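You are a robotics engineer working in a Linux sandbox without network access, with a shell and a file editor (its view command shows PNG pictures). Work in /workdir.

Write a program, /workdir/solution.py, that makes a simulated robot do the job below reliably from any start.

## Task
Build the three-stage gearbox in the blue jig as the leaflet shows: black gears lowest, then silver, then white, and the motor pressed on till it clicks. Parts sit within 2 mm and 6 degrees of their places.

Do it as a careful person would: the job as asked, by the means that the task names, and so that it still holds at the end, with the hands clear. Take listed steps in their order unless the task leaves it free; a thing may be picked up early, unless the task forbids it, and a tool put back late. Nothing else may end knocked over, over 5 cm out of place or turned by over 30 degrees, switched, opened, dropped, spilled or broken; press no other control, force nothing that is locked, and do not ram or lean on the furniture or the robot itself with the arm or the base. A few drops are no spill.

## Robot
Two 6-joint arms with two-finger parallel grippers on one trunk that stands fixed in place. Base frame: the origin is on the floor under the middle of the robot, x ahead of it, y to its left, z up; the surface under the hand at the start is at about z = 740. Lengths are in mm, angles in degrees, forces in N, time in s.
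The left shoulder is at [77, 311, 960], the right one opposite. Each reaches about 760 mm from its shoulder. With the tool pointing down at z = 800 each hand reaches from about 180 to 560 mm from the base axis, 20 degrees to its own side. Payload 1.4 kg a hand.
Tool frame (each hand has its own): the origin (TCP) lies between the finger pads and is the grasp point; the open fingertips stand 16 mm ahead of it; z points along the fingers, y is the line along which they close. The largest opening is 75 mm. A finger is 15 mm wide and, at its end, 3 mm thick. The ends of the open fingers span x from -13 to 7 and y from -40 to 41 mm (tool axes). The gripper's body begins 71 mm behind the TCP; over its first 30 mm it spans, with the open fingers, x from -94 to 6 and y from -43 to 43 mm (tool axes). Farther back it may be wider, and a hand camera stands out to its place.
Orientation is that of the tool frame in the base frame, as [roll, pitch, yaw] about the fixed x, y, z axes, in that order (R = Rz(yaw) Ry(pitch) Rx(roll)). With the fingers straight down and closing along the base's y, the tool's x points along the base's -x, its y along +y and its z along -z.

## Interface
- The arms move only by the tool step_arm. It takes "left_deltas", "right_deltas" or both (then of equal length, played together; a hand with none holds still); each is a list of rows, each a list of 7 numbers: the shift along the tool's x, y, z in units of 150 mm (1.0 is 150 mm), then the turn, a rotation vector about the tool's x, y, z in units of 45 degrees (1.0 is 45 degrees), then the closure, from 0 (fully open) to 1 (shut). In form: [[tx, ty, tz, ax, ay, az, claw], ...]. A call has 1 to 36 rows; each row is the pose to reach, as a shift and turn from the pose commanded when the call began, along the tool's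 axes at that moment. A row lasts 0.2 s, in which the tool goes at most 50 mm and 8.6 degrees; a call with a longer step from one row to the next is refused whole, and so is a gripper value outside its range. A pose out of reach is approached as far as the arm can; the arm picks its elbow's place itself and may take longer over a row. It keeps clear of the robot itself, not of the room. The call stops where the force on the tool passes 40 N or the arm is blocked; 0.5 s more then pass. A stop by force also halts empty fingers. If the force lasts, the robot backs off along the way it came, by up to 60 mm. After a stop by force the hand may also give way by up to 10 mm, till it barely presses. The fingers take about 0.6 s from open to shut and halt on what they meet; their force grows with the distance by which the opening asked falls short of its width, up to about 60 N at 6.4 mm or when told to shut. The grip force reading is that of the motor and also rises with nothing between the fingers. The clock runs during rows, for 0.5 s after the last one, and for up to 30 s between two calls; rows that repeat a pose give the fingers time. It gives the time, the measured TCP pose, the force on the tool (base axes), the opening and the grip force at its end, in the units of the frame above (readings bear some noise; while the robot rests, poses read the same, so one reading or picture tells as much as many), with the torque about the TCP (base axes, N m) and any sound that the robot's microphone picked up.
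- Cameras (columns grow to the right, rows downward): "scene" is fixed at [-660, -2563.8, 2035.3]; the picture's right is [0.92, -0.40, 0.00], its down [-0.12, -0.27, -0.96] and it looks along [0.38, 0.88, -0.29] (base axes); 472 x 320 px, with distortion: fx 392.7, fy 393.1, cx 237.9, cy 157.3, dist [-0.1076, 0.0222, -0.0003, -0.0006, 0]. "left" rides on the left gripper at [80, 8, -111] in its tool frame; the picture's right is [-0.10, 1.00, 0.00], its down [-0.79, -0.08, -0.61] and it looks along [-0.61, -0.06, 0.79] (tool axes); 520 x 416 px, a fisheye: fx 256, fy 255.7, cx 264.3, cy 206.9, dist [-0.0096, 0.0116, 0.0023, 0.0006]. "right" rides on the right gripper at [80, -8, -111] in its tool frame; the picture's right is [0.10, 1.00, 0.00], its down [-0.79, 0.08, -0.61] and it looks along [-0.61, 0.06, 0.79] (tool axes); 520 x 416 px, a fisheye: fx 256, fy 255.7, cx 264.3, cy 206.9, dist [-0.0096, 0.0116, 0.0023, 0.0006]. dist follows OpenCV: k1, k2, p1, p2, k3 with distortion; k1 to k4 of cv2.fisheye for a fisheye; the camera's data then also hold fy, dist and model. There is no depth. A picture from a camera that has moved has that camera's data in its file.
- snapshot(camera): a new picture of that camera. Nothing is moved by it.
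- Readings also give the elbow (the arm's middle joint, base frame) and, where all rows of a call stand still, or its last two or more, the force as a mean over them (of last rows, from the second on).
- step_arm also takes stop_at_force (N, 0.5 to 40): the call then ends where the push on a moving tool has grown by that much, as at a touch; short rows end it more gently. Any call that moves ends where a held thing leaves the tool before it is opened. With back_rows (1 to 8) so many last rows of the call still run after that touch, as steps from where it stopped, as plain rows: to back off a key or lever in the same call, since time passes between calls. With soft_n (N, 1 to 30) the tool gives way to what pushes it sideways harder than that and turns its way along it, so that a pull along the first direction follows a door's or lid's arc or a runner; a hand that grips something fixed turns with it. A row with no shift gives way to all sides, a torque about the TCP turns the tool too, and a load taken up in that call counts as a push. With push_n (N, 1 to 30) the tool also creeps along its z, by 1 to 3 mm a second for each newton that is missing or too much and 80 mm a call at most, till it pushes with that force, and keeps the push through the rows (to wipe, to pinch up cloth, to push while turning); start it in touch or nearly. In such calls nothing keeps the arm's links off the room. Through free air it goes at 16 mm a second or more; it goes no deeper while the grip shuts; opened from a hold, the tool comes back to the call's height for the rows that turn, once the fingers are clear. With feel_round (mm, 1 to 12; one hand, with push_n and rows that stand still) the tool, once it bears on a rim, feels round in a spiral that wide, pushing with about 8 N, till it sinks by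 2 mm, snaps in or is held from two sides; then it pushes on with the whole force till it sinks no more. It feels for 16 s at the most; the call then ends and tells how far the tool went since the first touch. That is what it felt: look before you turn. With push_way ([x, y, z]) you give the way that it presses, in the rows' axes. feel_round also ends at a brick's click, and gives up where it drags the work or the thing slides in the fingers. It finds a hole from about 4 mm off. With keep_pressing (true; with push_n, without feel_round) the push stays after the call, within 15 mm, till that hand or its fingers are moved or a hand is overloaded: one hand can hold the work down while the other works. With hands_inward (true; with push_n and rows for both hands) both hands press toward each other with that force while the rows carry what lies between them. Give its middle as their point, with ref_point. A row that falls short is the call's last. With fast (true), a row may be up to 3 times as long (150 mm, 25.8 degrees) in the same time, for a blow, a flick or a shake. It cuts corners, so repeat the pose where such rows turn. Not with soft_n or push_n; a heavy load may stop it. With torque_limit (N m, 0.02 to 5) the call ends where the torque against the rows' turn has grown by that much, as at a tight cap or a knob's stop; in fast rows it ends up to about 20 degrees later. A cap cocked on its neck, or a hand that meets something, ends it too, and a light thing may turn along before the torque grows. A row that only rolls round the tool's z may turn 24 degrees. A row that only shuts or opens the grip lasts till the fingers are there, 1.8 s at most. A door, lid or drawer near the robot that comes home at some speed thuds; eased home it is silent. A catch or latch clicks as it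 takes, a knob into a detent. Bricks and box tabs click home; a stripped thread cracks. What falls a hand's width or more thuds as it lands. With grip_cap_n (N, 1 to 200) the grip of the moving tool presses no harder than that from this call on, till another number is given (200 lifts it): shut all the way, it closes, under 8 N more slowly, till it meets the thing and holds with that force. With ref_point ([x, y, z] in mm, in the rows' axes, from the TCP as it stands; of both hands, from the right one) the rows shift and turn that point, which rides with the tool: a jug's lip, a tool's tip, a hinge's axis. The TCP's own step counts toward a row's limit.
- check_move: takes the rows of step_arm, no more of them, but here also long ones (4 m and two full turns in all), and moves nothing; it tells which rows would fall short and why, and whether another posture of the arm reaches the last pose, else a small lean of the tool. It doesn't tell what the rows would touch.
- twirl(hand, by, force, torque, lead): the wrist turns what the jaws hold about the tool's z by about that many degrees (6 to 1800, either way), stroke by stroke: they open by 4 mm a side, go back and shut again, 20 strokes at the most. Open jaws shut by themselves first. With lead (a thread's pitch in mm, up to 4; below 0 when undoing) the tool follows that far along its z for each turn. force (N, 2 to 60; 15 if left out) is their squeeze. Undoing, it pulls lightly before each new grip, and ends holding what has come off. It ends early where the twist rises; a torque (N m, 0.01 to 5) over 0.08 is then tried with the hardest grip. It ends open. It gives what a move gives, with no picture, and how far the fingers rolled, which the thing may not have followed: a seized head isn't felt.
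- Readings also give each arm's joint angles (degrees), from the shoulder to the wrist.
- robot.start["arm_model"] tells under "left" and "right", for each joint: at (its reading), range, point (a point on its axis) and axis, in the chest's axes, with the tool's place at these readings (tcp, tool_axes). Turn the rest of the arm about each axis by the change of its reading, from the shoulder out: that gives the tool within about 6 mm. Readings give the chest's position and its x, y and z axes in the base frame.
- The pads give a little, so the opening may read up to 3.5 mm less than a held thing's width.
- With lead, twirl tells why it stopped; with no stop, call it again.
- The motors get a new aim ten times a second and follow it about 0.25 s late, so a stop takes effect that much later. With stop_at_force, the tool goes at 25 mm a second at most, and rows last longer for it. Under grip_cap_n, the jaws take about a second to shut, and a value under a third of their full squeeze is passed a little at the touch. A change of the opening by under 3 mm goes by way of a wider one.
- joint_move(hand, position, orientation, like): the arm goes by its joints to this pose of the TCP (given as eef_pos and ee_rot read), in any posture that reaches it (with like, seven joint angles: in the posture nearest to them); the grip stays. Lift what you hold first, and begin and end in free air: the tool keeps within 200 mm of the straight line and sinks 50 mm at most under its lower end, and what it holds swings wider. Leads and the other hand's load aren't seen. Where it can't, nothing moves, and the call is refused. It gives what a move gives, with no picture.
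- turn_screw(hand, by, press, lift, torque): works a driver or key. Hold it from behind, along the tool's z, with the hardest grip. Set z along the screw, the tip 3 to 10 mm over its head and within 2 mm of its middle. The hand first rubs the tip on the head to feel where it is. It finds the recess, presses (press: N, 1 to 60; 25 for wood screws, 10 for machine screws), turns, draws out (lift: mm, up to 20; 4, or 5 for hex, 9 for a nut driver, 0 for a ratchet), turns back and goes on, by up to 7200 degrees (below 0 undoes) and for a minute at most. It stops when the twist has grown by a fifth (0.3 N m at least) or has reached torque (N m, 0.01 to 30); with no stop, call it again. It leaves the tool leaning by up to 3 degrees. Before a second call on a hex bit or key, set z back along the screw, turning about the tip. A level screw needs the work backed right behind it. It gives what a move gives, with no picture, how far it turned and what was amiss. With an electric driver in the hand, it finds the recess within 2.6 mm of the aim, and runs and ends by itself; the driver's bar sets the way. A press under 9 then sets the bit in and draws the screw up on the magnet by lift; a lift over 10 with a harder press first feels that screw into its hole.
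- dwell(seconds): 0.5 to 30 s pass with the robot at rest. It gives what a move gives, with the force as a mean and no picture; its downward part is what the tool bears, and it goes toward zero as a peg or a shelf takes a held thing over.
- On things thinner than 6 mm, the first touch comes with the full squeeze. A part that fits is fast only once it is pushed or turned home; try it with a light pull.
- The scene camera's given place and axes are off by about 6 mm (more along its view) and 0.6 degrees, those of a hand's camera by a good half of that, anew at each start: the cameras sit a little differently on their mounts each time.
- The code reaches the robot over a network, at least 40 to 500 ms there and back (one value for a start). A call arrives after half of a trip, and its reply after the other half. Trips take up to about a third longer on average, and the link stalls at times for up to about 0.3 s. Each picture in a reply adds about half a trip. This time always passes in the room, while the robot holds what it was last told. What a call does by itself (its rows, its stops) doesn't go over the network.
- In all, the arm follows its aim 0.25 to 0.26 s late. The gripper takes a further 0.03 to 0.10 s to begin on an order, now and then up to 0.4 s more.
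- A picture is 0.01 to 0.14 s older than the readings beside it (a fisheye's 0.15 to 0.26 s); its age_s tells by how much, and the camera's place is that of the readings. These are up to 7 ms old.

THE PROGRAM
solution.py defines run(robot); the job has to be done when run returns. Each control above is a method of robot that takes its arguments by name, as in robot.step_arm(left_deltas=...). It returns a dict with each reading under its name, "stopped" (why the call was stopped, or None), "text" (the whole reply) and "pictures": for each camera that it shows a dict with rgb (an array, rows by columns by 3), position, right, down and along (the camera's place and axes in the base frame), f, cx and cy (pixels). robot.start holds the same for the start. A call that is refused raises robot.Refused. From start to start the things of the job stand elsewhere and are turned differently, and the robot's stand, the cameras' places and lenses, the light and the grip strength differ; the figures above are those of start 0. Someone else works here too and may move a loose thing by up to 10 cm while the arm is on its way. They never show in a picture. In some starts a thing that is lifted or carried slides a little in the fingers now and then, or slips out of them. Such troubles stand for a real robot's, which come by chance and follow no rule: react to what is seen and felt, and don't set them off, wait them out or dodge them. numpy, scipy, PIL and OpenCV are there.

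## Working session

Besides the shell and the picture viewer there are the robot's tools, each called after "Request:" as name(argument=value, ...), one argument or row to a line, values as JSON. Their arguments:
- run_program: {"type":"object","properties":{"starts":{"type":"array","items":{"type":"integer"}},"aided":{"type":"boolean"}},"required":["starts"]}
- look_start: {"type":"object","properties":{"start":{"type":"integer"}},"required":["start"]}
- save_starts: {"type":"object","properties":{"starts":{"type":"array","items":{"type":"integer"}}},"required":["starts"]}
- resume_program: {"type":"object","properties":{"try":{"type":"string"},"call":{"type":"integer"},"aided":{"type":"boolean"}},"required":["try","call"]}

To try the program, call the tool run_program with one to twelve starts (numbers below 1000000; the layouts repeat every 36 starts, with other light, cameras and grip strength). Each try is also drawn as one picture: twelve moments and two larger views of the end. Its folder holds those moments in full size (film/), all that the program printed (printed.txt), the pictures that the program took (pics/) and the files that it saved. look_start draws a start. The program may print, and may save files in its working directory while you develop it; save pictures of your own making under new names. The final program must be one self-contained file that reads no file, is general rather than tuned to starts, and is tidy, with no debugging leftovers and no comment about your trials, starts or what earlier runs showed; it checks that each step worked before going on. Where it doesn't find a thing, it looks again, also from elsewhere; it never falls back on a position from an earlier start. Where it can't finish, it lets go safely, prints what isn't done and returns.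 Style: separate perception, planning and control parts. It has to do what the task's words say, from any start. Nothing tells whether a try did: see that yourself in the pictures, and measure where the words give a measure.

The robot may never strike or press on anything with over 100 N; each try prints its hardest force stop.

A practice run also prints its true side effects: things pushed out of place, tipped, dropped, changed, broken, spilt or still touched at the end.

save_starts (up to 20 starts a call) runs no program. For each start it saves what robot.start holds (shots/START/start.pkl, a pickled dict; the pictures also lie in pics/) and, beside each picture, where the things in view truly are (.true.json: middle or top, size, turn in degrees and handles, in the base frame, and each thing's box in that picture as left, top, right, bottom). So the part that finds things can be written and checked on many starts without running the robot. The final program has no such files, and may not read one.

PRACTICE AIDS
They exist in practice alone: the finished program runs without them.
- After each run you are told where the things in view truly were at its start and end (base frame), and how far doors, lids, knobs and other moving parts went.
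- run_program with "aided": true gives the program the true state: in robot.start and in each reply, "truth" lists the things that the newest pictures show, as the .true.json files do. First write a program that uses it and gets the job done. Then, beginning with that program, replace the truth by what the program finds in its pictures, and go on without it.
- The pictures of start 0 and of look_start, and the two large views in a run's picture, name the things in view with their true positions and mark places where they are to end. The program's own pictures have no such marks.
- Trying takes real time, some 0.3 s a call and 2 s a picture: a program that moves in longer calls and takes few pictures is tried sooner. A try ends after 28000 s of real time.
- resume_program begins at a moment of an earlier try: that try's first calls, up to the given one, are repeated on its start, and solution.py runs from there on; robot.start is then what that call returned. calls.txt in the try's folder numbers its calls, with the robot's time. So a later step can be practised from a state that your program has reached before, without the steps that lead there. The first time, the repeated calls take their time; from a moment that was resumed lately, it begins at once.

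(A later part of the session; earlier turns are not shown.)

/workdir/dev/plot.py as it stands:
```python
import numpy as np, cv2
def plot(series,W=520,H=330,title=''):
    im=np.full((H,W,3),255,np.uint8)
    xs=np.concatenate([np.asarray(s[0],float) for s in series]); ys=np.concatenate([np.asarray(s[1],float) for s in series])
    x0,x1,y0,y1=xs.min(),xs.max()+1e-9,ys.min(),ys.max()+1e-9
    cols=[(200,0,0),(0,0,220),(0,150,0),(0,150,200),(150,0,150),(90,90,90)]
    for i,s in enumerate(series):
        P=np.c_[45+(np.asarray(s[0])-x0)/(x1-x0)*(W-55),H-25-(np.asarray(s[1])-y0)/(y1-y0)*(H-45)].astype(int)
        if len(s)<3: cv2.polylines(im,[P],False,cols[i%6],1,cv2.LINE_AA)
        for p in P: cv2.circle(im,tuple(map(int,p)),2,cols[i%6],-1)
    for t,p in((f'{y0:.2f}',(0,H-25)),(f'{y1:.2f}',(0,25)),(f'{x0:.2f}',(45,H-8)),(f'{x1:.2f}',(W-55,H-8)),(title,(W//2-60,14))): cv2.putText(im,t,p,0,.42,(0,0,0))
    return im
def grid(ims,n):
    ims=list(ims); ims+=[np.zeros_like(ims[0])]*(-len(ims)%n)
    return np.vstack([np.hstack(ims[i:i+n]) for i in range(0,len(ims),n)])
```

```bash
cd /workdir; cat src/50_job.py; cat dev/tr.py dev/build.py
```

```text
# ================================================================ the job

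@dataclass
class Seat:
    """Where a part belongs, as an offset from the jig or from a part fitted before.

    Coming down, the part meets a pin, a bore or a dowel at each of the entry heights. Once let
    go it may lie beside its place by the play, a twist.
    """
    name: str
    kind: Kind
    base: Thing
    offset: np.ndarray
    entries: tuple
    play: tuple
    colour: str = None

    @property
    def pose(self):
        return self.base.pose @ self.offset


class Scout:
    """Takes the arms' cameras round the bench."""
    SURVEY = [(0, 310, 0), (-36, 330, 0), (-38, 500, 15), (-10, 500, 15), (20, 500, 15), (36, 310, 0)]
    JIG_VIEWS = [(240, 0, 10, 10), (220, 55, 15, 15), (200, 30, 30, 20), (220, -30, 30, 10), (230, -55, 10, 25), (250, 0, 0, 35)]

    def __init__(self, bench, arms, planner):
        self.bench, self.arms, self.planner = bench, arms, planner

    def park(self, arm):
        goal = arm.chain.solve(hand_pose(arm.chain, 65 * arm.side, 330, 980, 0))
        if abs(arm.q - goal).max() > 5:
            arm.move(*self.planner.route(arm, goal))

    def go(self, arm, q):
        """Takes an arm to a posture, with the other arm out of the way."""
        self.park(self.arms[arm is self.arms[0]])
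        arm.move(*self.planner.route(arm, q), rest=2)

    def pictures(self, arm, postures):
        for q in postures:
            if q is not None:
                self.go(arm, q)
                yield arm.picture()

    def survey(self, arm, variant):
        """Pictures of the bench on an arm's side; each variant shows it from other places."""
        swing, roll = 12 * (variant % 3 - (variant % 3 == 2) * 3), 25 * (variant % 2)
        poses = [hand_pose(arm.chain, (azimuth + swing) * arm.side, radius, TABLE + 190, pitch, roll)
                 for azimuth, radius, pitch in self.SURVEY]
        return list(self.pictures(arm, map(arm.chain.solve, poses)))

    def calibrate(self, arm, jig):
        """Learns an arm's errors, and the jig's place, from views of the jig all round."""
        views = (self.planner.view(arm, jig.middle() + (0, 0, 10), *view) for view in self.JIG_VIEWS)
        return sum(self.bench.observe(picture, jig) for picture in self.pictures(arm, views)) >= 3

    def find_jig(self, pictures):
        """Picks the jig from the pictures one by one, as the cameras do not agree yet."""
        options = []
        for picture in pictures:
            finder = Finder(self.bench, [picture])
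            for jig in finder.find([JIG]):
                options.append((finder.adopted[jig].density * finder.adopted[jig].gain, jig.pose))
                self.bench.forget(jig)
        if not options:
            return None
        pose = max(options, key=lambda option: option[0])[1]
        yaw = 90 + wrap(heading(pose[:3, 0]) - 90, 180)
        return self.bench.add(Thing(JIG, shift(*pose[:2, 3], TABLE) @ turn('z', yaw)), [15, 15, .1, .03, .03, 7])

    def explore(self):
        """Finds the jig, calibrates both arms on it, and finds everything else."""
        for variant in range(3):
            pictures = [picture for arm in self.arms for picture in self.survey(arm, variant)]
            jig = self.find_jig(pictures)
            if jig and all(self.calibrate(arm, jig) for arm in self.arms[::-1]):
                finder = Finder(self.bench, pictures)
                finder.find_fixtures(jig)
                finder.find_parts()
                return jig
            if jig:
                self.bench.forget(jig)
        raise Setback('the jig is not to be found')

    def look_round(self, point, found):
        """Looks round a point from two sides, till found() holds."""
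        arm = min(self.arms, key=lambda arm: length(point - arm.chain.base) - 60 * (length(point - arm.tool()[:3, 3]) < 200))
        point = np.r_[point[:2], TABLE]
        for picture in self.pictures(arm, (self.planner.view(arm, point, 290, roll, 5, 5) for roll in (0, 60, -60))):
            Finder(self.bench, [picture]).find_parts()
            if found():
                return

    def look_everywhere(self, variant):
        pictures = [picture for arm in self.arms for picture in self.survey(arm, variant)]
        for part in self.bench.loose_parts():
            self.bench.forget(part)
        Finder(self.bench, pictures).find_parts()


class Fitter:
    """Takes parts from the bench and fits them, one at a time."""
    TRIES, HOVER, SINK = 8, 4.0, 5.0
    PROBES = [(0, 0), (0, 0), (-1.6, 0), (1.6, 0), (0, 1.6), (0, -1.6)]

    def __init__(self, bench, planner, scout, jig):
        self.bench, self.planner, self.scout = bench, planner, scout
        self.stack = [jig]
        self.arm = self.held = self.last_seen = None
        self.surveys = 0

    def fit(self, seat):
        """Fits a part to its seat, trying again after each setback."""
        for _ in range(self.TRIES):
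            try:
                if not self.held:
                    self.fetch(seat)
                return self.insert(seat)
            except Setback as setback:
                print(f'{seat.name}: {setback}')
                self.recover()
        raise Setback(f'the {seat.name} could not be fitted')

    def recover(self):
        """Backs the working hand off, and notes whether it still holds its part."""
        arm = self.arm
        if self.held and arm.opening < self.held.kind.width - 4:
            self.last_seen = self.held.middle()
            self.bench.forget(self.held)
            self.held = None
            arm.drive.load(0)
        if arm and arm.tool()[2, 3] < TABLE + 190:
            with contextlib.suppress(Setback):
                self.rise(35)

    def rise(self, height, speed=0.25):
        self.arm.glide(shift(z=height) @ self.arm.tool(), speed)

    def candidates(self, seat):
        def suits(part):
            colour = min(PLANET_SHADES, key=lambda name: abs(PLANET_SHADES[name] - part.shade))
            return part.kind is seat.kind and seat.colour in (None, colour)
        return list(filter(suits, self.bench.loose_parts()))

    def choose(self, seat):
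        """The loose part for a seat; if none is known, it is looked for."""
        if not self.candidates(seat) and self.last_seen is not None:
            self.scout.look_round(self.last_seen, lambda: self.candidates(seat))
        if not self.candidates(seat):
            self.surveys += 1
            self.scout.look_everywhere(self.surveys)
        if not self.candidates(seat):
            raise Setback('it is not to be found')
        near = self.arm.tool()[:3, 3] if self.arm else seat.pose[:3, 3]
        return min(self.candidates(seat), key=lambda part: length(part.middle() - near))

    def fetch(self, seat):
        """Ends with the part for a seat in a hand, gripped in a way that suits the seat."""
        relays, part, looked = 0, None, False
        for _ in range(10):
            if part not in self.candidates(seat):
                part, looked = self.choose(seat), False
            plan = self.planner.plan(part, seat.pose, relays)
            above = shift(z=max(42, part.kind.shape.height - part.kind.grip_height + 22)) @ part.pose @ plan.grasp
            way = difference(above, plan.arm.tool())
            self.arm = plan.arm
            self.arm.asked_opening = min(part.kind.width + Planner.PICK_GAP, Gripper.WIDEST)
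            if not looked or length(way[:3]) > 12 or length(way[3:]) > 12:
                self.scout.go(self.arm, self.arm.aim(above))
            if not looked or length(way[:3]) > 60:
                part, looked = self.inspect(part), True
                continue
            self.pick(part, plan.grasp)
            if plan.relay is None:
                return
            self.set_down(plan.relay)
            relays, looked = relays + 1, False
        raise Setback('it could not be taken')

    def inspect(self, part):
        """Finds a part anew from close by. Returns it, or None if it has gone."""
        self.last_seen = part.middle()
        self.bench.forget(part)
        finder = Finder(self.bench, [self.arm.picture()])
        for found in sorted(finder.find([part.kind]), key=lambda thing: length(thing.middle() - self.last_seen)):
            if length(found.middle() - self.last_seen) < 25:
                if finder.sharpen(found):
                    return found
                self.bench.forget(found)
        return None

    def pick(self, part, grasp):
        arm, kind = self.arm, part.kind
        weights = np.diag([1, 1, .8, .25, .25, .15])
        arm.glide(shift(z=2) @ part.pose @ grasp, 0.18, rest=2)
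        arm.settle(part.pose @ grasp, part.middle(), weights, 1.5, 2)
        if not self.bench.observe(arm.picture(), part):
            raise Setback('it is not between the fingers')
        arm.settle(part.pose @ grasp, part.middle(), weights, 1.3, 4)
        arm.grip(kind.width - 6.5)
        if not -3.5 < arm.opening - kind.width < 2:
            arm.grip(kind.width + Planner.PICK_GAP)
            raise Setback('the fingers did not close on it')
        self.bench.take(part, arm.sensor)
        self.held = part
        arm.drive.load(kind.mass)
        self.rise(45 if kind is SPINDLE else 30)

    def let_go(self, gap):
        part, self.held = self.held, None
        part.place, part.holder = part.pose, None
        self.arm.drive.load(0)
        self.arm.grip(part.kind.width + gap)

    def set_down(self, pose):
        """Stands the held part on the mat."""
        arm, part = self.arm, self.held
        self.scout.go(arm, arm.aim(shift(z=25) @ pose @ inverse(part.place)))
        self.check_grip(arm.picture())
        hover = shift(z=self.HOVER + 1) @ pose @ inverse(part.place)
        arm.glide(hover, 0.12)
        arm.settle(hover, part.pose[:3, 3], np.diag([.2, .2, .25, .8, .8, .1]), 1.2, 4)
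        arm.dip(part.pose[:3, 3], part.pose[2, 3] - TABLE + self.SINK)
        self.let_go(Planner.PICK_GAP)
        part.place = shift(*part.pose[:2, 3], TABLE) @ turn('z', heading(part.pose[:3, 0]))
        self.bench.belief.reset(part, np.diag(Bench.UPRIGHT ** 2))
        self.rise(part.kind.shape.height - part.kind.grip_height + 20)

    def check_grip(self, picture):
        """Finds the held part in a picture; it may have slid in the fingers."""
        if not self.bench.observe(picture, self.held):
            self.bench.loosen(self.held, [4, .2, 4, .5, 8, .5])
            if not self.bench.observe(picture, self.held):
                raise Setback('it is not seen in the hand')

    def look_at_stack(self):
        picture = self.arm.picture()
        housing = [thing for thing in self.stack[1:] if thing.kind.period == 180]
        discs = [thing for thing in self.stack if thing.kind.period == 120]
        for thing in self.stack[:1] + housing[-1:] + discs[-1:]:
            self.bench.observe(picture, thing)
        return picture

    def insert(self, seat):
        arm, part = self.arm, self.held
        seat = replace(seat, offset=inverse(seat.base.pose) @ self.planner.best_pose(arm, part, seat.pose))
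        top = max(apply(thing.pose, thing.kind.shape.rims)[:, 2].max() for thing in self.stack)
        self.scout.go(arm, arm.aim(self.tool_over(seat, top - seat.pose[2, 3] + 12)))
        self.check_grip(self.look_at_stack())
        for entry in seat.entries:
            self.enter(seat, entry)
        arm.glide(self.tool_over(seat, -1), 0.06, free=False)
        if self.height(seat) > 2:
            arm.press(self.tip(), 8)
        if part.kind is MOTOR:
            self.click_on(seat)
        self.let_go(Planner.RELEASE_GAP)
        self.bench.put(part, seat.base, seat.offset, seat.play)
        self.stack.append(part)
        self.rise(part.kind.shape.height - part.kind.grip_height + 22)
        self.check_seat(part, seat)
        return part

    def tool_over(self, seat, height, aside=(0, 0)):
        """The tool's pose that holds the part at a height over its seat."""
        return shift(*aside, height) @ seat.pose @ inverse(self.held.place)

    def height(self, seat):
        return self.held.pose[2, 3] - seat.pose[2, 3]

    def tip(self):
        """The middle of the held part's face that meets the stack."""
        return apply(self.held.pose, (0, 0, {COVER: 25, MOTOR: 5}.get(self.held.kind, 0)))

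    def hover(self, seat, entry, aside):
        """Brings the held part onto the shoulder's arc through an entry."""
        arm, kind = self.arm, self.held.kind
        tilt = 0.15 + kind.shape.radius / 150
        for tries in (4, 5):
            slope = arm.arc(self.tip())
            goal = shift(*-self.HOVER * slope) @ self.tool_over(seat, entry, aside)
            if length(arm.error(goal, self.tip())[:3]) > 5:
                arm.glide(goal, 0.12)
            weights = np.diag([1, 1, .15, tilt, tilt, {0: .02, 120: .3, 180: .6}[kind.period]])
            weights[:2, 2] = slope[:2]
            arm.settle(goal, self.tip(), weights, 0.45, tries)
            if tries == 4 and entry == seat.entries[0]:
                self.check_grip(self.look_at_stack())

    def enter(self, seat, entry):
        """Lowers the held part past an entry. If it stays on top, it is tried a little aside."""
        arm = self.arm
        outward = turn('z', heading(self.tip() - arm.chain.base))[:2, :2]
        for probe in self.PROBES:
            self.hover(seat, entry, outward @ probe)
            arm.dip(self.tip(), self.height(seat) - entry + self.SINK)
            if self.height(seat) > entry - 2.5:
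                arm.press(self.tip(), 5)
            if self.height(seat) < entry - 2.5:
                return
            self.bench.touch(self.held, seat.base, seat.pose[2, 3] + entry - 0.4)
            self.bench.loosen(seat.base, [.3, .3, 0, 0, 0, 1.5 * (seat.base.kind.period == 120)])
            self.rise(7, 0.1)
        raise Setback('it does not go in')

    def click_on(self, seat):
        self.arm.clicked = False
        for force in (12, 20, 30, 38):
            self.arm.press(self.tip(), force)
            if self.arm.clicked:
                return

    def check_seat(self, part, seat):
        picture = self.look_at_stack()
        fit = self.bench.fit(picture, part, [0, 0, 3, 3, 3, 0])


def build(fitter, jig):
    """The leaflet's steps, in their order. One pin of each disc points away from the robot."""
    snug, pins = (.3, .3, .3, .3, .3, .5), turn('z', -90)
    housing = fitter.fit(Seat('cover', COVER, jig, shift(z=22), (5.5,), snug))
    fitter.fit(Seat('bearing', BEARING, housing, shift(z=29), (5,), snug))
    disc = fitter.fit(Seat('spindle', SPINDLE, housing, shift(z=-9) @ pins, (46,), (.3, .3, .3, .3, .3, 3)))
    for colour, ring, ring_height, planet_height in zip(PLANET_SHADES, RINGS, (34, 18, 15), (64, 79, 94)):
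        if colour != 'black':
            disc = fitter.fit(Seat('carrier', CARRIER, jig, shift(z=planet_height - 14.5) @ pins, (9,), (1, 1, .3, .3, .3, 3)))
        for angle in PIN_ANGLES:
            offset = turn('z', angle) @ shift(PIN_CIRCLE, 0, disc.kind.shape.height - PIN_LENGTH + 1.3)
            fitter.fit(Seat(f'{colour} planet', PLANET, disc, offset, (PIN_LENGTH,), (.4, .4, .3, .3, .3, 1), colour))
        over_planets = TABLE + planet_height + 9.5 - housing.pose[2, 3] - ring_height
        housing = fitter.fit(Seat(ring.name, ring, housing, shift(z=ring_height), (over_planets, 5.5), snug))
    fitter.fit(Seat('motor', MOTOR, housing, shift(z=6), (8.5,), snug))


def run(robot):
    bench = Bench()
    arms = [Arm(robot, name, bench.belief) for name in ('right', 'left')]
    planner = Planner(bench, arms)
    scout = Scout(bench, arms, planner)
    jig = scout.explore()
    build(Fitter(bench, planner, scout, jig), jig)
    for arm in arms:
        scout.park(arm)
import sys, time
RESUME = None
T = dict(robot=None, out=open('trace.txt', 'w'), n=0)
KN = {'gear cover': COVER, 'ball bearing': BEARING, 'output spindle': SPINDLE, 'planet carrier': CARRIER, 'geared motor': MOTOR, 'gear tray': TRAY, 'leaflet': LEAFLET, **{k.name + ' gear': k for k in RINGS}, **{c + ' planet gear': PLANET for c in PLANET_SHADES}}
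def say(*a): print('%4d' % (T['robot'].base + len(T['robot'].log)), *a, file=T['out'], flush=True)
def hook(cls, name):
    def deco(g):
        f = getattr(cls, name); setattr(cls, name, lambda *a, **k: g(f, *a, **k))
    return deco
def truth_of(t):
    rep = next((l[2] for l in T['robot'].log[::-1] if l[0] == 'snapshot'), {})
    c = [u for u in rep.get('truth') or [] if KN.get(u['name']) is t.kind]
    if not c: return ''
    u = min(c, key=lambda u: length(t.middle() - u['centre']))
    return 'TRUE %s %s z%.0f yaw %.0f tilt %.0f' % (u['name'][:2], u['centre'][:2], u['foot_top_z'][0], u['yaw'], u['tilt'])
def pose_of(p): return '%s yaw %.1f tilt %.1f' % (p[:3, 3].round(1), heading(p[:3, 0]), tilt_of(p))
@hook(Arm, 'picture')
def _(f, a):
    p = f(a); r = T['robot']; p.note = dict(tag=sys._getframe(2).f_code.co_name, arm=a.name, call=len(r.log) - 1, play=a.play.copy(), opening=a.opening, values=a.sensor.values.copy(), things=[], fits=[], known=[(t.kind.name, t.pose.copy(), bool(t.holder), t.fitted) for t in T['bench'].things])
    if p.note['tag'] == 'look_at_stack': p.note['tag'] = sys._getframe(3).f_code.co_name
    r.notes.append(p.note); return p
@hook(Bench, 'observe')
def _(f, b, p, t):
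    T['fit'] = None; ok = f(b, p, t); fit = T['fit']
    p.note['things'].append((t.kind.name, t.pose.copy())); p.note['values'] = p.sensor.values.copy(); p.note['fits'].append((fit.support, fit.surprise))
    if p.note['tag'] != 'pictures' or not ok: say('     see', p.note['tag'], t.kind.name, '%.2f/%.0f' % (fit.support, fit.surprise), '' if ok else 'BAD', *([pose_of(t.pose), truth_of(t)] if t.holder or not t.fitted and t.kind in PARTS else []))
    return ok
@hook(Bench, 'fit')
def _(f, b, p, t, *a):
    fit = T['fit'] = f(b, p, t, *a)
    if sys._getframe(2).f_code.co_name == 'check_seat':
        say('   SEAT', t.kind.name, '%.2f/%.0f' % (fit.support, fit.surprise), difference(fit.pose, t.pose), pose_of(t.pose), truth_of(t)); p.note['things'].append((t.kind.name, fit.pose.copy()))
    return fit
@hook(Arm, 'settle')
def _(f, a, goal, point, *r, **k):
    n = len(T['robot'].log); e0 = a.error(goal, point); e = f(a, goal, point, *r, **k); say('     settle %.2f in %d' % (e, len(T['robot'].log) - n), e0, a.error(goal, point)); return e
def state():
    s = T['fitter']; return (s.arm.error(s.tool_over(T['seat'], 0), s.tip()) if s.held and T.get('seat') else s.arm.tool()[:3, 3])
@hook(Arm, 'dip')
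def _(f, a, point, depth): q = a.q; f(a, point, depth); say('    dip %.1f' % depth, state(), a.q - q)
@hook(Arm, 'press')
def _(f, a, point, force, **k):
    try: f(a, point, force, **k)
    finally: say('    press', force, state(), np.array(T['robot'].log[-2][2][a.name + '_force']), a.clicked)
@hook(Arm, 'grip')
def _(f, a, opening): s = state(); f(a, opening); say('    grip %.1f -> %.1f %.0fN' % (opening, a.opening, a.squeeze), s)
@hook(Arm, 'send')
def _(f, a, *r, **k):
    try: f(a, *r, **k)
    except Setback: say('  STOP', a.q, a.reply['text'].split('chest axes')[1][60:500], '|', a.reply['text'].split('clock')[0][:400]); raise
@hook(Planner, 'plan')
def _(f, s, part, goal, *r):
    p = f(s, part, goal, *r); say('  plan', part.kind.name, '%.2f' % part.shade, pose_of(part.pose), p.arm.name, 'pitch %.0f cost %.1f' % (180 - tilt_of(p.grasp), p.cost), '' if p.relay is None else 'RELAY ' + pose_of(p.relay)); return p
@hook(Fitter, 'inspect')
def _(f, s, part):
    t = f(s, part)
    if not t: say('  GONE', part.kind.name, part.middle(), truth_of(part))
    return t
@hook(Fitter, 'hover')
def _(f, s, seat, entry, *r): T['seat'] = seat; say('   hover', entry, *r, 'q', s.arm.q.round()); f(s, seat, entry, *r)
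@hook(Fitter, 'recover')
def _(f, s): say(' SETBACK', sys.exc_info()[1]); f(s)
@hook(Scout, 'look_everywhere')
def _(f, s, *r): say(' SURVEY'); f(s, *r)
@hook(Fitter, 'fit')
def _(f, s, seat):
    T['n'] += 1; T['fitter'], T['seat'] = s, None
    if T['n'] < len(s.stack): return s.stack[T['n']]
    r = T['robot']; r.checkpoint(T['n'], s); say('== STEP', T['n'], seat.name, 'clock %.0f cpu %.0f' % (s.scout.arms[0].reply['clock'], time.process_time()), [k.name for k in PARTS if s.bench.lacks(k)])
    return f(s, seat)
@hook(Bench, '__init__')
def _(f, b): f(b); T['bench'] = b
@hook(Scout, 'explore')
def _(f, s):
    j = f(s); say('jig', pose_of(j.pose)); return j
_plain = run
def run(robot):
    T['robot'] = robot
    if not RESUME: return _plain(robot)
    s = robot.restore(*RESUME); T['bench'] = s.bench; build(s, s.stack[0])
    for a in s.scout.arms: s.scout.park(a)
"""build.py [extra dev files]: src/*.py (+ extras, + recorder) -> solution.py ; 'final' = no extras"""
import sys,glob
def source(): return ''.join(open(f).read() for f in sorted(glob.glob('/workdir/src/*.py')))
if __name__=='__main__':
    s=source()
    if sys.argv[1:]!=['final']:
        for f in sys.argv[1:]+['rec']: s+='\n\n'+open(f'/workdir/dev/{f}.py').read()
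    open('/workdir/solution.py','w').write(s); compile(s,'solution.py','exec'); print(s.count('\n'),'lines')
```

```bash
cd /workdir; cat dev/rec.py dev/lib.py dev/sh.py; ls runs; cat runs/024_start4/trace.txt | cut -c1-230 | head -150
```

```text
import pickle, time, traceback, io, os
np.set_printoptions(precision=2, suppress=True, linewidth=200)
_run = run
class Recorder:
    def __init__(s, robot):
        s._r = robot; s.start = robot.start; s.Refused = robot.Refused; s.log = []; s.notes = []; s.base = 0; s.checks = {}
    def __getattr__(s, name):
        f = getattr(s._r, name)
        def call(**kw):
            t = time.time()
            try: out = f(**kw)
            except s.Refused as e:
                s.log.append((name, kw, str(e), 0)); raise
            o = dict(out)
            if o.get('pictures'): o['pictures'] = {k: {**p, 'rgb': cv2.imencode('.png', p['rgb'])[1]} for k, p in o['pictures'].items()}
            s.log.append((name, kw, o, time.time() - t)); return out
        return call
    def checkpoint(s, tag, state):
        class P(pickle.Pickler):
            def persistent_id(p, o):
                if o is s: return 'robot'
                if isinstance(o, Kind): return 'kind ' + o.name
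                if isinstance(o, type) and globals().get(o.__name__) is o: return 'class ' + o.__name__
        b = io.BytesIO(); P(b, 2).dump(state); s.checks[tag] = (s.base + len(s.log), b.getvalue())
    def restore(s, run, tag):
        n, data = pickle.load(open(f'/workdir/runs/{run}/checks.pkl', 'rb'))[tag]; s.base = n
        class U(pickle.Unpickler):
            def persistent_load(u, i):
                if i == 'robot': return s
                if i[:5] == 'class': return globals()[i[6:]]
                return next(k for k in [JIG, KIT_PLATE, TRAY, LEAFLET, STAND, *PARTS] if k.name == i[5:])
        return U(io.BytesIO(data)).load()
def run(robot):
    r = Recorder(robot); t = time.time()
    try: _run(r)
    except Exception: print(traceback.format_exc()[-900:])
    pickle.dump((r.start, r.log, r.notes), open('rec.pkl', 'wb')); pickle.dump(r.checks, open('checks.pkl', 'wb'))
    print('calls', len(r.log), 'pics', sum(l[0] == 'snapshot' for l in r.log), 'real %.0f cpu %.0f' % (time.time() - t, time.process_time()))
import os; os.environ['OMP_NUM_THREADS']=os.environ['OPENBLAS_NUM_THREADS']='1'
import sys,glob,pickle,time,json; sys.path.insert(0,'/workdir/dev')
for _f in sorted(glob.glob('/workdir/src/*.py')): exec(compile(open(_f).read(),_f,'exec'))
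from plot import grid,plot
np.set_printoptions(precision=2,suppress=True,linewidth=200)
def load(run):
    st,log,notes=pickle.load(open(f'/workdir/runs/{run}/rec.pkl','rb'))
    for l in log:
        if isinstance(l[2],dict):
            for p in (l[2].get('pictures') or {}).values(): p['rgb']=cv2.imdecode(p['rgb'],1)
    return st,log,notes
def bgr(p,gamma=.75): return np.ascontiguousarray((255*(np.asarray(p)[...,::-1]/255.)**gamma).astype(np.uint8))
class FakeStart:
    def __init__(s,st): s.start=st
def setup(run):
    st,log,notes=load(run); B=Belief(); arms={n:Arm(FakeStart(st),n,B) for n in('right','left')}
    pics=[]
    for n in notes:
        rep=log[n[2]][2]; p=Picture(rep['pictures'][n[1]],arms[n[1]].sensor,n[3],n[4]); p.tag=n[0]; p.name=n[1]; p.truth=rep.get('truth'); pics.append(p)
    return B,arms,pics
def draw(p,things,sc=3,half=75,gamma=.75,text='',others=None,c=None):
    uv=np.vstack([visible_edges(p,t,[o for o in (others or things) if o is not t])[0] for t in things])
    if c is None: c=p.project(apply(things[0].pose,things[0].kind.shape.middle))
    c=np.clip(np.array(c).astype(int),half,[520-half,416-half]); x0,y0=c-half
    im=cv2.resize(bgr(p.rgb[y0:y0+2*half,x0:x0+2*half],gamma),None,fx=sc,fy=sc,interpolation=cv2.INTER_CUBIC)
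    for u in ((uv-[x0,y0]+.5)*sc-.5): cv2.circle(im,(int(round(u[0])),int(round(u[1]))),1 if sc>2.5 else 0,(0,0,255),-1)
    im=np.ascontiguousarray(im[::-1,::-1]); cv2.putText(im,text,(3,16),0,.5,(0,255,255),1); return im
RUNS=['011_start0','011_start1','011_start5']+[f'012_start{s}' for s in(2,3,4,7,10,14,16,17,18,20,22)]
def ready(run):
    B,arms,pics=setup(run); vals,J=pickle.load(open('/workdir/dev/calibs.pkl','rb'))[run]
    for n,a in arms.items(): a.sensor.values[:]=vals[n]
    for p in pics: p.place()
    return B,arms,pics,J
def truths(pics):
    th={}
    for p in pics:
        for t in p.truth or []: th[(t['name'],tuple(t['centre']))]=t
    return list(th.values())
def orthoT(pics,T,x0,x1,y0,y1,res,pw=8):
    X,Y=np.meshgrid(np.arange(x0,x1,res),np.arange(y1,y0,-res)); P=apply(T,np.dstack([X,Y,0*X]).reshape(-1,3)); acc=np.zeros((len(P),3)); W=np.zeros(len(P))
    for p in pics:
        d=length(P-p.eye); w=p.shows(P,4)*((p.eye[2]-P[:,2])/d**2*300)**pw
        im=cv2.remap(p.rgb,p.project(P).reshape(*X.shape,2).astype(np.float32),None,cv2.INTER_CUBIC).reshape(-1,3); acc+=im*w[:,None]; W+=w
    return np.clip(acc/(W[:,None]+1e-30),0,255).reshape(*X.shape,3)
KN={'gear cover':COVER,'ball bearing':BEARING,'output spindle':SPINDLE,'planet carrier':CARRIER,'geared motor':MOTOR,'gear tray':TRAY,'leaflet':LEAFLET,**{k.name+" gear":k for k in RINGS},**{c+" planet gear":PLANET for c in PLANET_SHADES}}
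def truth_thing(t):
    k=KN[t['name']]; return Thing(k,shift(*t['centre'][:2],t['foot_top_z'][0])@turn('z',t['yaw']+(90 if k in(SPINDLE,CARRIER,LEAFLET) else 0)))
def rows_for(B,p,t): return B.rows((t,np.eye(6)),(p.sensor,-p.sensor.camera_jacobian(p,t.pose[:3,3])))
KINDS={**{k.name:k for k in [JIG,KIT_PLATE,TRAY,LEAFLET,*PARTS]},**{c+' planet':PLANET for c in PLANET_SHADES}}
def shots(run,start=None):
    st,log,notes=load(run); st0=load(start)[0] if start else st; B=Belief(); arms={n:Arm(FakeStart(st0),n,B) for n in('right','left')}; out=[]
    import copy
    for n in notes:
        if not isinstance(n,dict): continue
        sen=copy.copy(arms[n['arm']].sensor); sen.values=n['values']; rep=log[n['call']][2]
        p=Picture(rep['pictures'][n['arm']],sen,n['play'],n['opening']); p.tag=n['tag']; p.name=n['arm']; p.truth=rep.get('truth'); p.things=[Thing(KINDS[k],T) for k,T in n['things']]; p.call=n['call']; out.append(p)
    return out
def crop(p,sc=3,half=60,marks=True,gamma=.75):
    c=p.project(p.things[-1].middle()) if p.things else p.project(apply(p.tool,[0,0,14]))
    ts=p.things if marks and p.things else [Thing(PLANET,shift(z=-1000))]
    return draw(p,ts,sc,half,gamma,f'{p.call} {p.tag}',c=c)
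from lib import *
import argparse; ap=argparse.ArgumentParser(); ap.add_argument('run'); ap.add_argument('--st'); ap.add_argument('--half',type=int,default=60); ap.add_argument('--sc',type=float,default=2.5); ap.add_argument('--cols',type=int,default=5); ap.add_argument('--no',action='store_true'); ap.add_argument('--tags'); ap.add_argument('--sl',default=':')
a=ap.parse_args(); P=[p for p in shots(a.run,a.st) if (p.tag in a.tags.split(',') if a.tags else p.tag!='cal')]; P=eval(f'P[{a.sl}]')
cv2.imwrite('/workdir/view/a.png',grid([crop(p,a.sc,a.half,not a.no) for p in P],a.cols))
002_start1
004_start0
005_start0
006_start0
006_start1
006_start2
007_start0
007_start1
008_start1
009_start0
009_start1
009_start20
009_start9
010_start0
010_start1
010_start36
010_start37
011_start0
011_start1
011_start5
012_start10
012_start14
012_start16
012_start17
012_start18
012_start2
012_start20
012_start22
012_start3
012_start4
012_start7
012_start8
013_start14
014_start14
015_start14
016_start14
017_start14
018_start14
019_start14
020_start0
020_start1
020_start2
020_start3
021_start3
022_start0
022_start3
022_start4
023_start3
024_start1
024_start14
024_start20
024_start4
  47      see pictures kit plate 0.36/8 BAD
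  47      see pictures kit plate 0.96/67 BAD
  47 jig [427.5  49.4 739.9] yaw 89.9 tilt 0.0
  47 == STEP 1 cover clock 96 cpu 15 ['planet']
  47   plan cover 0.37 [270.6 188.2 740. ] yaw 60.0 tilt 0.0 left pitch 8 cost 1.4 
  50      see inspect cover 0.80/2  [272.  187.2 740.1] yaw 52.9 tilt 0.1 TRUE ge [270.0, 187.0] z740 yaw 53 tilt 0
  50   plan cover 0.47 [272.  187.2 740.1] yaw 52.9 tilt 0.1 left pitch 8 cost 0.5 
  52      settle 0.48 in 1 [ 1.61 -1.91 -0.19 -0.46 -0.26 -0.18] [ 0.46  0.14 -0.08  0.05 -0.03 -0.12]
  53      see pick cover 0.78/3  [272.1 187.4 740.1] yaw 53.0 tilt 0.2 TRUE ge [270.0, 187.0] z740 yaw 53 tilt 0
  53      settle 1.01 in 0 [ 0.97  0.2   0.27 -0.16 -0.18 -0.  ] [ 0.97  0.2   0.27 -0.16 -0.18 -0.  ]
  54     grip 51.5 -> 56.6 51N [271.39 186.4  783.65]
  57      see insert jig 0.87/2 
  57      see insert cover 0.81/1  [426.3  49.4 806.3] yaw 89.9 tilt 0.3 TRUE ge [424.0, 49.0] z806 yaw 90 tilt 0
  57    hover 5.5 [0. 0.] q [-35.  42.  61.  66.   3.  -1.]
  61      settle 0.48 in 3 [-0.12  0.52 -2.26  0.23  0.14  0.07] [-0.54  0.38 -2.76  0.26  0.18  0.19]
  62      see hover jig 0.92/3 
  62      see hover cover 0.79/0  [428.8  48.1 773.8] yaw 89.7 tilt 0.3 TRUE ge [427.0, 48.0] z773 yaw 90 tilt 0
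  67      settle 0.88 in 5 [ 0.12  0.01 -2.38  0.3   0.15  0.17] [ 0.12 -0.03 -1.87  0.31  0.13  0.08]
  68     dip 10.9 [ 1.39 -1.24 -2.47 -0.43 -0.76  0.05] [-0.03  1.2   0.07 -0.12 -0.09 -0.01]
  70     grip 66.0 -> 65.4 0N [428.38  48.28 805.79]
  72      see check_seat jig 0.88/2 
  72      see check_seat cover 0.66/4 
  72    SEAT cover 0.72/1 [ 0.09  0.03  0.12 -0.67 -1.06 -0.11] [427.6  49.1 761.9] yaw 89.9 tilt 0.3 TRUE ge [425.0, 50.0] z762 yaw 90 tilt 0
  72 == STEP 2 bearing clock 113 cpu 17 ['planet']
  72   plan bearing 0.19 [ 698.6 -269.5  740. ] yaw 0.0 tilt 0.0 right pitch 36 cost 27.8 
  75      see inspect bearing 0.87/5  [ 693.1 -271.3  739.9] yaw 0.5 tilt 0.1 TRUE ba [691.0, -268.0] z740 yaw -140 tilt 0
  75   plan bearing -0.01 [ 693.1 -271.3  739.9] yaw 0.5 tilt 0.1 right pitch 36 cost 26.0 
  78      settle 1.16 in 2 [ 1.62 -1.18 -1.39  0.07 -0.28 -0.17] [ 0.88 -0.32 -0.82  0.66 -0.1  -0.53]
  79      see pick bearing 0.57/4  [ 692.8 -270.1  739.9] yaw 0.2 tilt 0.1 TRUE ba [691.0, -268.0] z740 yaw -140 tilt 0
  80      settle 0.87 in 1 [ 0.64  1.65 -0.67  0.56 -0.08 -0.68] [ 0.59 -0.14 -0.74 -0.59 -0.1   0.87]
  81     grip 19.5 -> 24.6 51N [ 687.3  -270.04  761.24]
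  84      see insert jig 0.95/9 
  84      see insert cover 0.65/6 
  84      see insert bearing 0.83/6  [425.8  51.9 811.4] yaw 40.0 tilt 0.4 TRUE ba [422.0, 53.0] z812 yaw -101 tilt 1
  84    hover 5 [0. 0.] q [44. 35. 83. 25.  0.  7.]
  87      settle 0.38 in 2 [ 0.49  0.05 -1.31  0.2  -0.09 -0.11] [-0.28 -0.56 -1.77  0.5   0.46 -1.01]
  88      see hover jig 0.92/13 
  88      see hover cover 0.73/6 
  88      see hover bearing 0.82/3  [431.1  49.  800.8] yaw 40.8 tilt 0.8 TRUE ba [427.0, 49.0] z802 yaw -100 tilt 0
  92      settle 0.33 in 4 [-2.31  0.32 -1.39  0.55  0.85 -0.81] [-0.43 -0.54 -1.41 -0.23 -0.03  0.84]
  93     dip 10.4 [ 0.41 -0.19 -3.54  0.33 -0.55  0.89] [ 0.07  0.82  0.03 -0.07  0.08  0.07]
  95     press 5 [-0.01 -0.96 -1.03  0.26 -0.56  0.84] [-0.5 -0.3  6.1] False
  97     grip 34.0 -> 33.7 0N [422.26  44.11 814.59]
  99      see check_seat jig 0.92/4 
  99      see check_seat cover 0.74/3 
  99    SEAT bearing 0.68/1 [ 0.14  0.12 -1.4  -2.72  0.23  0.  ] [427.9  48.4 790.4] yaw 40.0 tilt 0.4 TRUE ba [425.0, 50.0] z791 yaw -101 tilt 0
  99 == STEP 3 spindle clock 204 cpu 19 ['planet']
  99   plan spindle -0.00 [539.9  24.4 740. ] yaw 0.0 tilt 0.0 left pitch 22 cost 2.1 
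 102      see inspect spindle 0.78/0  [535.1  30.5 740.6] yaw -45.9 tilt 0.1 TRUE ou [533.0, 30.0] z740 yaw -135 tilt 0
 102   plan spindle 0.03 [535.1  30.5 740.6] yaw -45.9 tilt 0.1 left pitch 22 cost 1.7 
 106      settle 1.21 in 2 [-0.42  0.41 -5.29  0.07  0.13 -0.14] [-0.62 -0.93 -0.15 -0.52  0.39  2.78]
 107      see pick spindle 0.74/11  [534.3  29.7 740.7] yaw -45.9 tilt 0.2 TRUE ou [533.0, 30.0] z740 yaw -135 tilt 0
 111      settle 1.44 in 4 [-2.14 -2.75  1.8  -0.73  0.33  2.62] [-1.09  0.55  0.69  0.38 -0.74 -3.2 ]
 112     grip 36.5 -> 41.4 40N [534.52  31.23 802.42]
 115      see insert jig 0.97/5 
 115      see insert cover 0.74/2 
 115      see insert spindle 0.79/4  [426.7  47.7 811.8] yaw -2.6 tilt 0.6 TRUE ou [427.0, 48.0] z810 yaw -89 tilt 1
 115    hover 46 [0. 0.] q [-36.  28.  77.  52.  -8. -33.]
 118      settle 0.27 in 2 [ 0.28  0.93 -0.59  0.29 -0.17  0.13] [-0.12  0.37 -0.78  0.14 -0.08  0.26]
 119      see hover jig 0.95/5 
 119      see hover cover 0.72/2 
 119      see hover spindle 0.79/2  [429.2  47.3 803.1] yaw -0.5 tilt 0.6 TRUE ou [429.0, 48.0] z802 yaw -87 tilt 1
 119      settle 0.42 in 0 [-0.58  0.19 -0.74  0.21  0.    0.54] [-0.58  0.19 -0.74  0.21  0.    0.54]
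 120     dip 9.7 [ -0.77   0.22 -46.88  -0.05  -0.4    0.45] [ 0.01  0.51  0.05 -0.06 -0.   -0.07]
 122     press 5 [ -1.01   0.   -46.93  -0.04  -0.39   0.41] [-3.6  2.3  4.8] False
 123    hover 46 [0. 0.] q [-36.  30.  76.  52.  -9. -36.]
 124      settle 0.32 in 1 [-0.33 -0.58 -1.56 -0.16 -0.51  0.39] [-0.28  0.12 -1.26  0.1  -0.54 -0.29]
 125      see hover jig 0.96/3 
 125      see hover cover 0.71/3 
 125      see hover spindle 0.80/2  [428.7  46.9 803.7] yaw 0.3 tilt 1.0 TRUE ou [428.0, 48.0] z803 yaw -86 tilt 2
 125      settle 0.40 in 0 [-0.32  0.59 -1.34  0.18 -0.47 -0.18] [-0.32  0.59 -1.34  0.18 -0.47 -0.18]
 126     dip 10.3 [  1.57  -0.69 -41.82  -0.61  -1.51  -0.16] [-0.06  1.3   0.08 -0.04 -0.02  0.01]
 128     grip 51.0 -> 51.1 0N [425.27  48.58 816.79]
 130      see check_seat jig 0.94/2 
 130      see check_seat cover 0.80/1 
 130      see check_seat spindle 0.69/7 
 130    SEAT spindle 0.68/1 [ 0.15 -0.1   0.53 -0.35 -1.02  0.22] [427.3  48.4 752.5] yaw 3.6 tilt 0.4 TRUE ou [426.0, 49.0] z753 yaw -86 tilt 0
 130 == STEP 4 black planet clock 212 cpu 22 ['planet']
 130   plan planet -0.85 [488.8 137.9 740. ] yaw 0.0 tilt 0.0 left pitch 8 cost 1.5 
 132      see inspect planet 0.74/2  [478.6 141.7 747.8] yaw 161.1 tilt 93.4 TRUE bl [483.0, 142.0] z740 yaw 112 tilt 0
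 132  SETBACK no grasp reaches the planet
 133  SETBACK no grasp reaches the planet
 134  SETBACK no grasp reaches the planet
 135  SETBACK no grasp reaches the planet
 136  SETBACK no grasp reaches the planet
 136  SETBACK no grasp reaches the planet
 136  SETBACK no grasp reaches the planet
 136  SETBACK no grasp reaches the planet
```

```bash
cd /workdir; cat runs/024_start14/trace.txt | cut -c1-230 | head -150
```

```text
  47      see pictures kit plate 0.55/49 BAD
  47 jig [ 473.5 -150.5  740. ] yaw 90.2 tilt 0.0
  47 == STEP 1 cover clock 101 cpu 12 []
  47   plan cover 0.22 [388.2 -88.6 740. ] yaw 0.0 tilt 0.0 right pitch 8 cost 1.9 
  49      see inspect cover 0.80/3  [388.2 -94.1 740.1] yaw -0.2 tilt 0.3 TRUE ge [391.0, -92.0] z740 yaw 180 tilt 0
  49   plan cover 0.21 [388.2 -94.1 740.1] yaw -0.2 tilt 0.3 right pitch 8 cost 0.9 
  50      settle 1.45 in 0 [-0.54  0.69 -1.44  0.08 -0.09 -0.33] [-0.54  0.69 -1.44  0.08 -0.09 -0.33]
  51      see pick cover 0.77/8  [388.1 -93.6 740.2] yaw -0.2 tilt 0.4 TRUE ge [391.0, -92.0] z740 yaw 180 tilt 0
  52      settle 0.61 in 1 [-0.51  1.78 -0.56  0.28 -0.36 -0.34] [-0.04  0.4  -0.42 -0.24 -0.64 -1.72]
  53     grip 51.5 -> 56.6 41N [388.75 -93.48 784.46]
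  56      see insert jig 0.87/4 
  56      see insert cover 0.80/4  [ 473.1 -152.5  802.8] yaw -89.4 tilt 0.4 TRUE ge [476.0, -153.0] z802 yaw 90 tilt 1
  56    hover 5.5 [0. 0.] q [18. 43. 60. 72.  7. 54.]
  61      settle 0.87 in 4 [ 0.43  0.27 -2.19 -0.06 -0.04 -0.17] [-0.47  0.47 -2.41 -0.52 -0.02  0.16]
  62      see hover jig 0.84/11 
  62      see hover cover 0.69/21  [ 475.  -149.2  773.6] yaw -90.0 tilt 0.9 TRUE ge [477.0, -150.0] z772 yaw 89 tilt 1
  67      settle 0.95 in 5 [-0.07 -0.48 -2.06 -0.68 -0.54  0.25] [-0.06 -0.38 -2.35 -0.51 -0.46  0.4 ]
  68     dip 11.4 [ 1.1  -0.46 -3.42 -0.26 -1.42  0.35] [ 0.03  1.13  0.03 -0.17 -0.08 -0.03]
  70     press 5 [ 0.6  -0.13 -0.93 -0.32 -1.23  0.41] [-0.7  0.1  5.2] False
  72     grip 66.0 -> 65.5 0N [ 473.31 -151.    807.23]
  74      see check_seat jig 0.88/3 
  74      see check_seat cover 0.69/4 
  74    SEAT cover 0.70/0 [-0.02 -0.12 -0.37  0.03  0.5  -0.01] [ 473.7 -150.6  761.9] yaw -89.8 tilt 0.3 TRUE ge [475.0, -151.0] z762 yaw 90 tilt 0
  74 == STEP 2 bearing clock 154 cpu 15 []
  74   plan bearing 0.00 [ 457.9 -546.2  740. ] yaw 0.0 tilt 0.0 right pitch 22 cost 24.1 
  76      see inspect bearing 0.74/4  [ 459.1 -545.3  739.9] yaw -0.6 tilt 0.1 TRUE ba [455.0, -546.0] z740 yaw -111 tilt 0
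  76   plan bearing -0.03 [ 459.1 -545.3  739.9] yaw -0.6 tilt 0.1 right pitch 22 cost 23.1 
  79      settle 3.85 in 2 [ 0.48 -0.51 -2.79 -0.14  0.06 -0.03] [-2.56  1.43 -3.12  0.22  0.76  0.09]
  80      see pick bearing 0.79/6  [ 458.9 -546.1  739.9] yaw -0.7 tilt 0.1 TRUE ba [455.0, -546.0] z740 yaw -111 tilt 0
  83      settle 2.40 in 3 [-3.23  0.05 -3.59  0.33  0.74 -0.04] [ 0.46 -0.12 -2.9  -0.27  0.25  2.35]
  84     grip 19.5 -> 19.6 0N [ 456.6  -545.    763.74]
  85     grip 40.0 -> 39.5 0N [ 456.97 -545.15  765.11]
  85  SETBACK the fingers did not close on it
  86   plan bearing -0.03 [ 458.9 -546.1  739.9] yaw -0.7 tilt 0.1 right pitch 22 cost 23.1 
  88      see inspect bearing 0.79/1  [ 459.8 -546.3  740. ] yaw 0.0 tilt 0.0 TRUE ba [456.0, -544.0] z740 yaw -112 tilt 0
  88   plan bearing -0.08 [ 459.8 -546.3  740. ] yaw 0.0 tilt 0.0 right pitch 22 cost 23.1 
  90      settle 1.20 in 1 [ 2.18 -1.33 -0.67 -0.19 -0.48 -0.  ] [ 0.53 -0.67 -1.06  0.03 -0.15 -0.05]
  91      see pick bearing 0.80/6  [ 460.1 -546.   739.9] yaw -0.5 tilt 0.1 TRUE ba [456.0, -544.0] z740 yaw -112 tilt 0
  94      settle 1.20 in 3 [ 1.06  0.15 -1.19  0.1  -0.22 -0.48] [ 0.65  0.12 -1.23 -0.44  0.21  1.11]
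  95     grip 19.5 -> 24.2 42N [ 457.67 -545.18  762.12]
  98      see insert jig 0.94/8 
  98      see insert cover 0.75/9 
  98      see insert bearing 0.78/5  [ 470.1 -148.5  809.7] yaw 50.4 tilt 0.3 TRUE ba [471.0, -148.0] z811 yaw -61 tilt 1
  98    hover 5 [0. 0.] q [21. 32. 83. 43.  1. -0.]
 103      settle 0.79 in 4 [ 0.24  1.24 -0.61  0.25 -0.02 -0.07] [-0.96  0.32 -0.98  0.08  0.24  0.27]
 104      see hover jig 0.96/4 
 104      see hover cover 0.69/4 
 104      see hover bearing 0.79/4  [ 476.5 -151.6  800.3] yaw 49.8 tilt 0.1 TRUE ba [477.0, -151.0] z802 yaw -61 tilt 1
 105      settle 0.44 in 1 [-1.16  1.09 -0.72  0.3   0.53  0.52] [-0.66 -0.43 -1.1  -0.31  0.36  2.19]
 106     dip 10.1 [ 0.39 -0.28 -1.84  0.05 -0.59  2.14] [ 0.03  1.13  0.   -0.12 -0.02 -0.02]
 108     grip 34.0 -> 34.2 0N [ 470.14 -152.03  812.49]
 110      see check_seat jig 0.95/2 
 110      see check_seat cover 0.83/1 
 110    SEAT bearing 0.77/1 [ 0.17  0.08 -2.41 -1.36  0.05  0.  ] [ 473.9 -151.1  790.6] yaw 50.3 tilt 0.6 TRUE ba [475.0, -151.0] z791 yaw -60 tilt 0
 110 == STEP 3 spindle clock 215 cpu 17 []
 110   plan spindle -0.05 [311.7 152.7 740. ] yaw 0.0 tilt 0.0 right pitch 15 cost 1.3 
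 112      see inspect spindle 0.70/0  [305.8 150.1 742.3] yaw 50.6 tilt 0.4 TRUE ou [310.0, 154.0] z740 yaw -158 tilt 0
 112   plan spindle -0.16 [305.8 150.1 742.3] yaw 50.6 tilt 0.4 right pitch 15 cost 0.6 
 116      settle 2.25 in 2 [ 0.19 -0.7  -2.47 -0.02 -0.04 -0.04] [ 0.18 -0.34 -2.77  0.07 -0.02 -0.32]
 117      see pick spindle 0.70/4  [305.3 151.1 742.2] yaw 50.6 tilt 0.5 TRUE ou [310.0, 154.0] z740 yaw -158 tilt 0
 121      settle 1.39 in 4 [-0.62  1.14 -3.31  0.16 -0.09 -0.27] [ 0.35  0.13 -1.58 -0.21 -0.27  2.9 ]
 122     grip 36.5 -> 41.8 42N [304.52 150.08 806.06]
 125      see insert jig 0.91/15 
 125      see insert cover 0.69/1 
 125      see insert spindle 0.69/1  [ 473.6 -156.1  814. ] yaw 59.9 tilt 0.4 TRUE ou [476.0, -155.0] z813 yaw -149 tilt 1
 125    hover 46 [0. 0.] q [ 20.  36.  66.  64.  -4. -19.]
 130      settle 0.52 in 4 [-0.63 -0.47 -1.08 -0.13  0.28  0.02] [-0.23 -0.56 -1.34 -0.57  0.07  0.27]
 131      see hover jig 0.84/1 
 131      see hover cover 0.78/1 
 131      see hover spindle 0.66/0  [ 475.1 -149.4  804. ] yaw 60.1 tilt 1.0 TRUE ou [478.0, -148.0] z803 yaw -149 tilt 1
 135      settle 0.31 in 4 [-0.16 -1.05 -1.38 -0.7   0.07  0.21] [-0.33 -0.1  -1.18 -0.31  0.16  0.71]
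 136     dip 10.2 [  1.24   0.6  -41.96   0.13  -0.95   0.63] [ 0.    1.24  0.03 -0.07 -0.   -0.1 ]
 138     grip 51.0 -> 50.5 0N [ 473.18 -151.55  817.56]
 140      see check_seat jig 0.90/1 
 140      see check_seat cover 0.77/0 
 140      see check_seat spindle 0.56/4 
 140    SEAT spindle 0.63/1 [-0.04 -0.14  1.48  0.82 -0.99  0.02] [ 473.5 -150.9  752.7] yaw 60.2 tilt 0.5 TRUE ou [476.0, -151.0] z753 yaw -149 tilt 0
 140 == STEP 4 black planet clock 269 cpu 19 []
 140   plan planet -0.85 [ 590.4 -179.8  740. ] yaw 0.0 tilt 0.0 right pitch 22 cost 2.6 
 142      see inspect planet 0.74/2  [ 590.7 -183.7  740. ] yaw -0.0 tilt 0.1 TRUE bl [592.0, -184.0] z740 yaw -171 tilt 0
 142   plan planet -0.78 [ 590.7 -183.7  740. ] yaw -0.0 tilt 0.1 right pitch 22 cost 1.6 
 145      settle 1.49 in 2 [-0.58 -0.64 -3.32  0.21  0.18 -0.13] [ 0.12 -0.7  -1.62  0.5   0.06 -0.68]
 146      see pick planet 0.64/3  [ 590.6 -183.6  740. ] yaw -0.0 tilt 0.1 TRUE bl [592.0, -184.0] z740 yaw -171 tilt 0
 150      settle 1.74 in 4 [-0.06 -0.59 -1.59  0.47  0.16 -0.69] [-0.35  0.11 -2.11  0.59  0.23 -0.92]
 151     grip 8.5 -> 13.7 43N [ 588.96 -183.92  762.09]
 154      see insert jig 0.93/2 
 154      see insert cover 0.73/2 
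 154      see insert spindle 0.57/3 
 154      see insert planet 0.84/3  [ 482.7 -137.9  824.7] yaw 9.8 tilt 1.4 TRUE bl [484.0, -137.0] z825 yaw -160 tilt 1
 154    hover 9.5 [0. 0.] q [21. 34. 77. 46.  0. -1.]
 158      settle 0.35 in 3 [ 0.31  1.34  1.31  0.27 -0.23 -0.08] [ 0.54  0.4   1.58 -0.34 -0.42  1.44]
 159      see hover jig 0.93/3 
 159      see hover cover 0.82/2 
 159      see hover spindle 0.55/2 
 159      see hover planet 0.77/2  [ 482.4 -137.   815.5] yaw 8.7 tilt 1.2 TRUE bl [484.0, -137.0] z816 yaw -161 tilt 1
 159      settle 0.39 in 0 [ 0.34  0.02  1.6  -0.24 -0.94  1.52] [ 0.34  0.02  1.6  -0.24 -0.94  1.52]
 160     dip 7.4 [ 0.43  0.59 -6.68  0.03 -1.57  1.59] [-0.05  0.74 -0.02  0.    0.02  0.01]
 162     grip 23.0 -> 23.4 0N [ 478.75 -138.79  826.35]
 164      see check_seat jig 0.94/3 
 164      see check_seat cover 0.77/2 
 164      see check_seat spindle 0.54/4 
 164    SEAT planet 0.63/2 [ 0.03 -0.59 -0.22 -0.27 -2.4  -0.06] [ 481.6 -137.4  803.6] yaw 10.0 tilt 0.4 TRUE bl [483.0, -138.0] z804 yaw -160 tilt 0
 164 == STEP 5 black planet clock 308 cpu 21 []
 164   plan planet -1.01 [ 652.8 -417.7  740. ] yaw 0.0 tilt 0.0 right pitch 29 cost 5.2 
 166      see inspect planet 0.79/5  [ 643.2 -420.2  747.8] yaw -139.3 tilt 109.2 TRUE bl [648.0, -420.0] z740 yaw 30 tilt 0
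 166  SETBACK no grasp reaches the planet
 167  SETBACK no grasp reaches the planet
 168  SETBACK no grasp reaches the planet
 168  SETBACK no grasp reaches the planet
 168  SETBACK no grasp reaches the planet
 168  SETBACK no grasp reaches the planet
 168  SETBACK no grasp reaches the planet
 168  SETBACK no grasp reaches the planet
```

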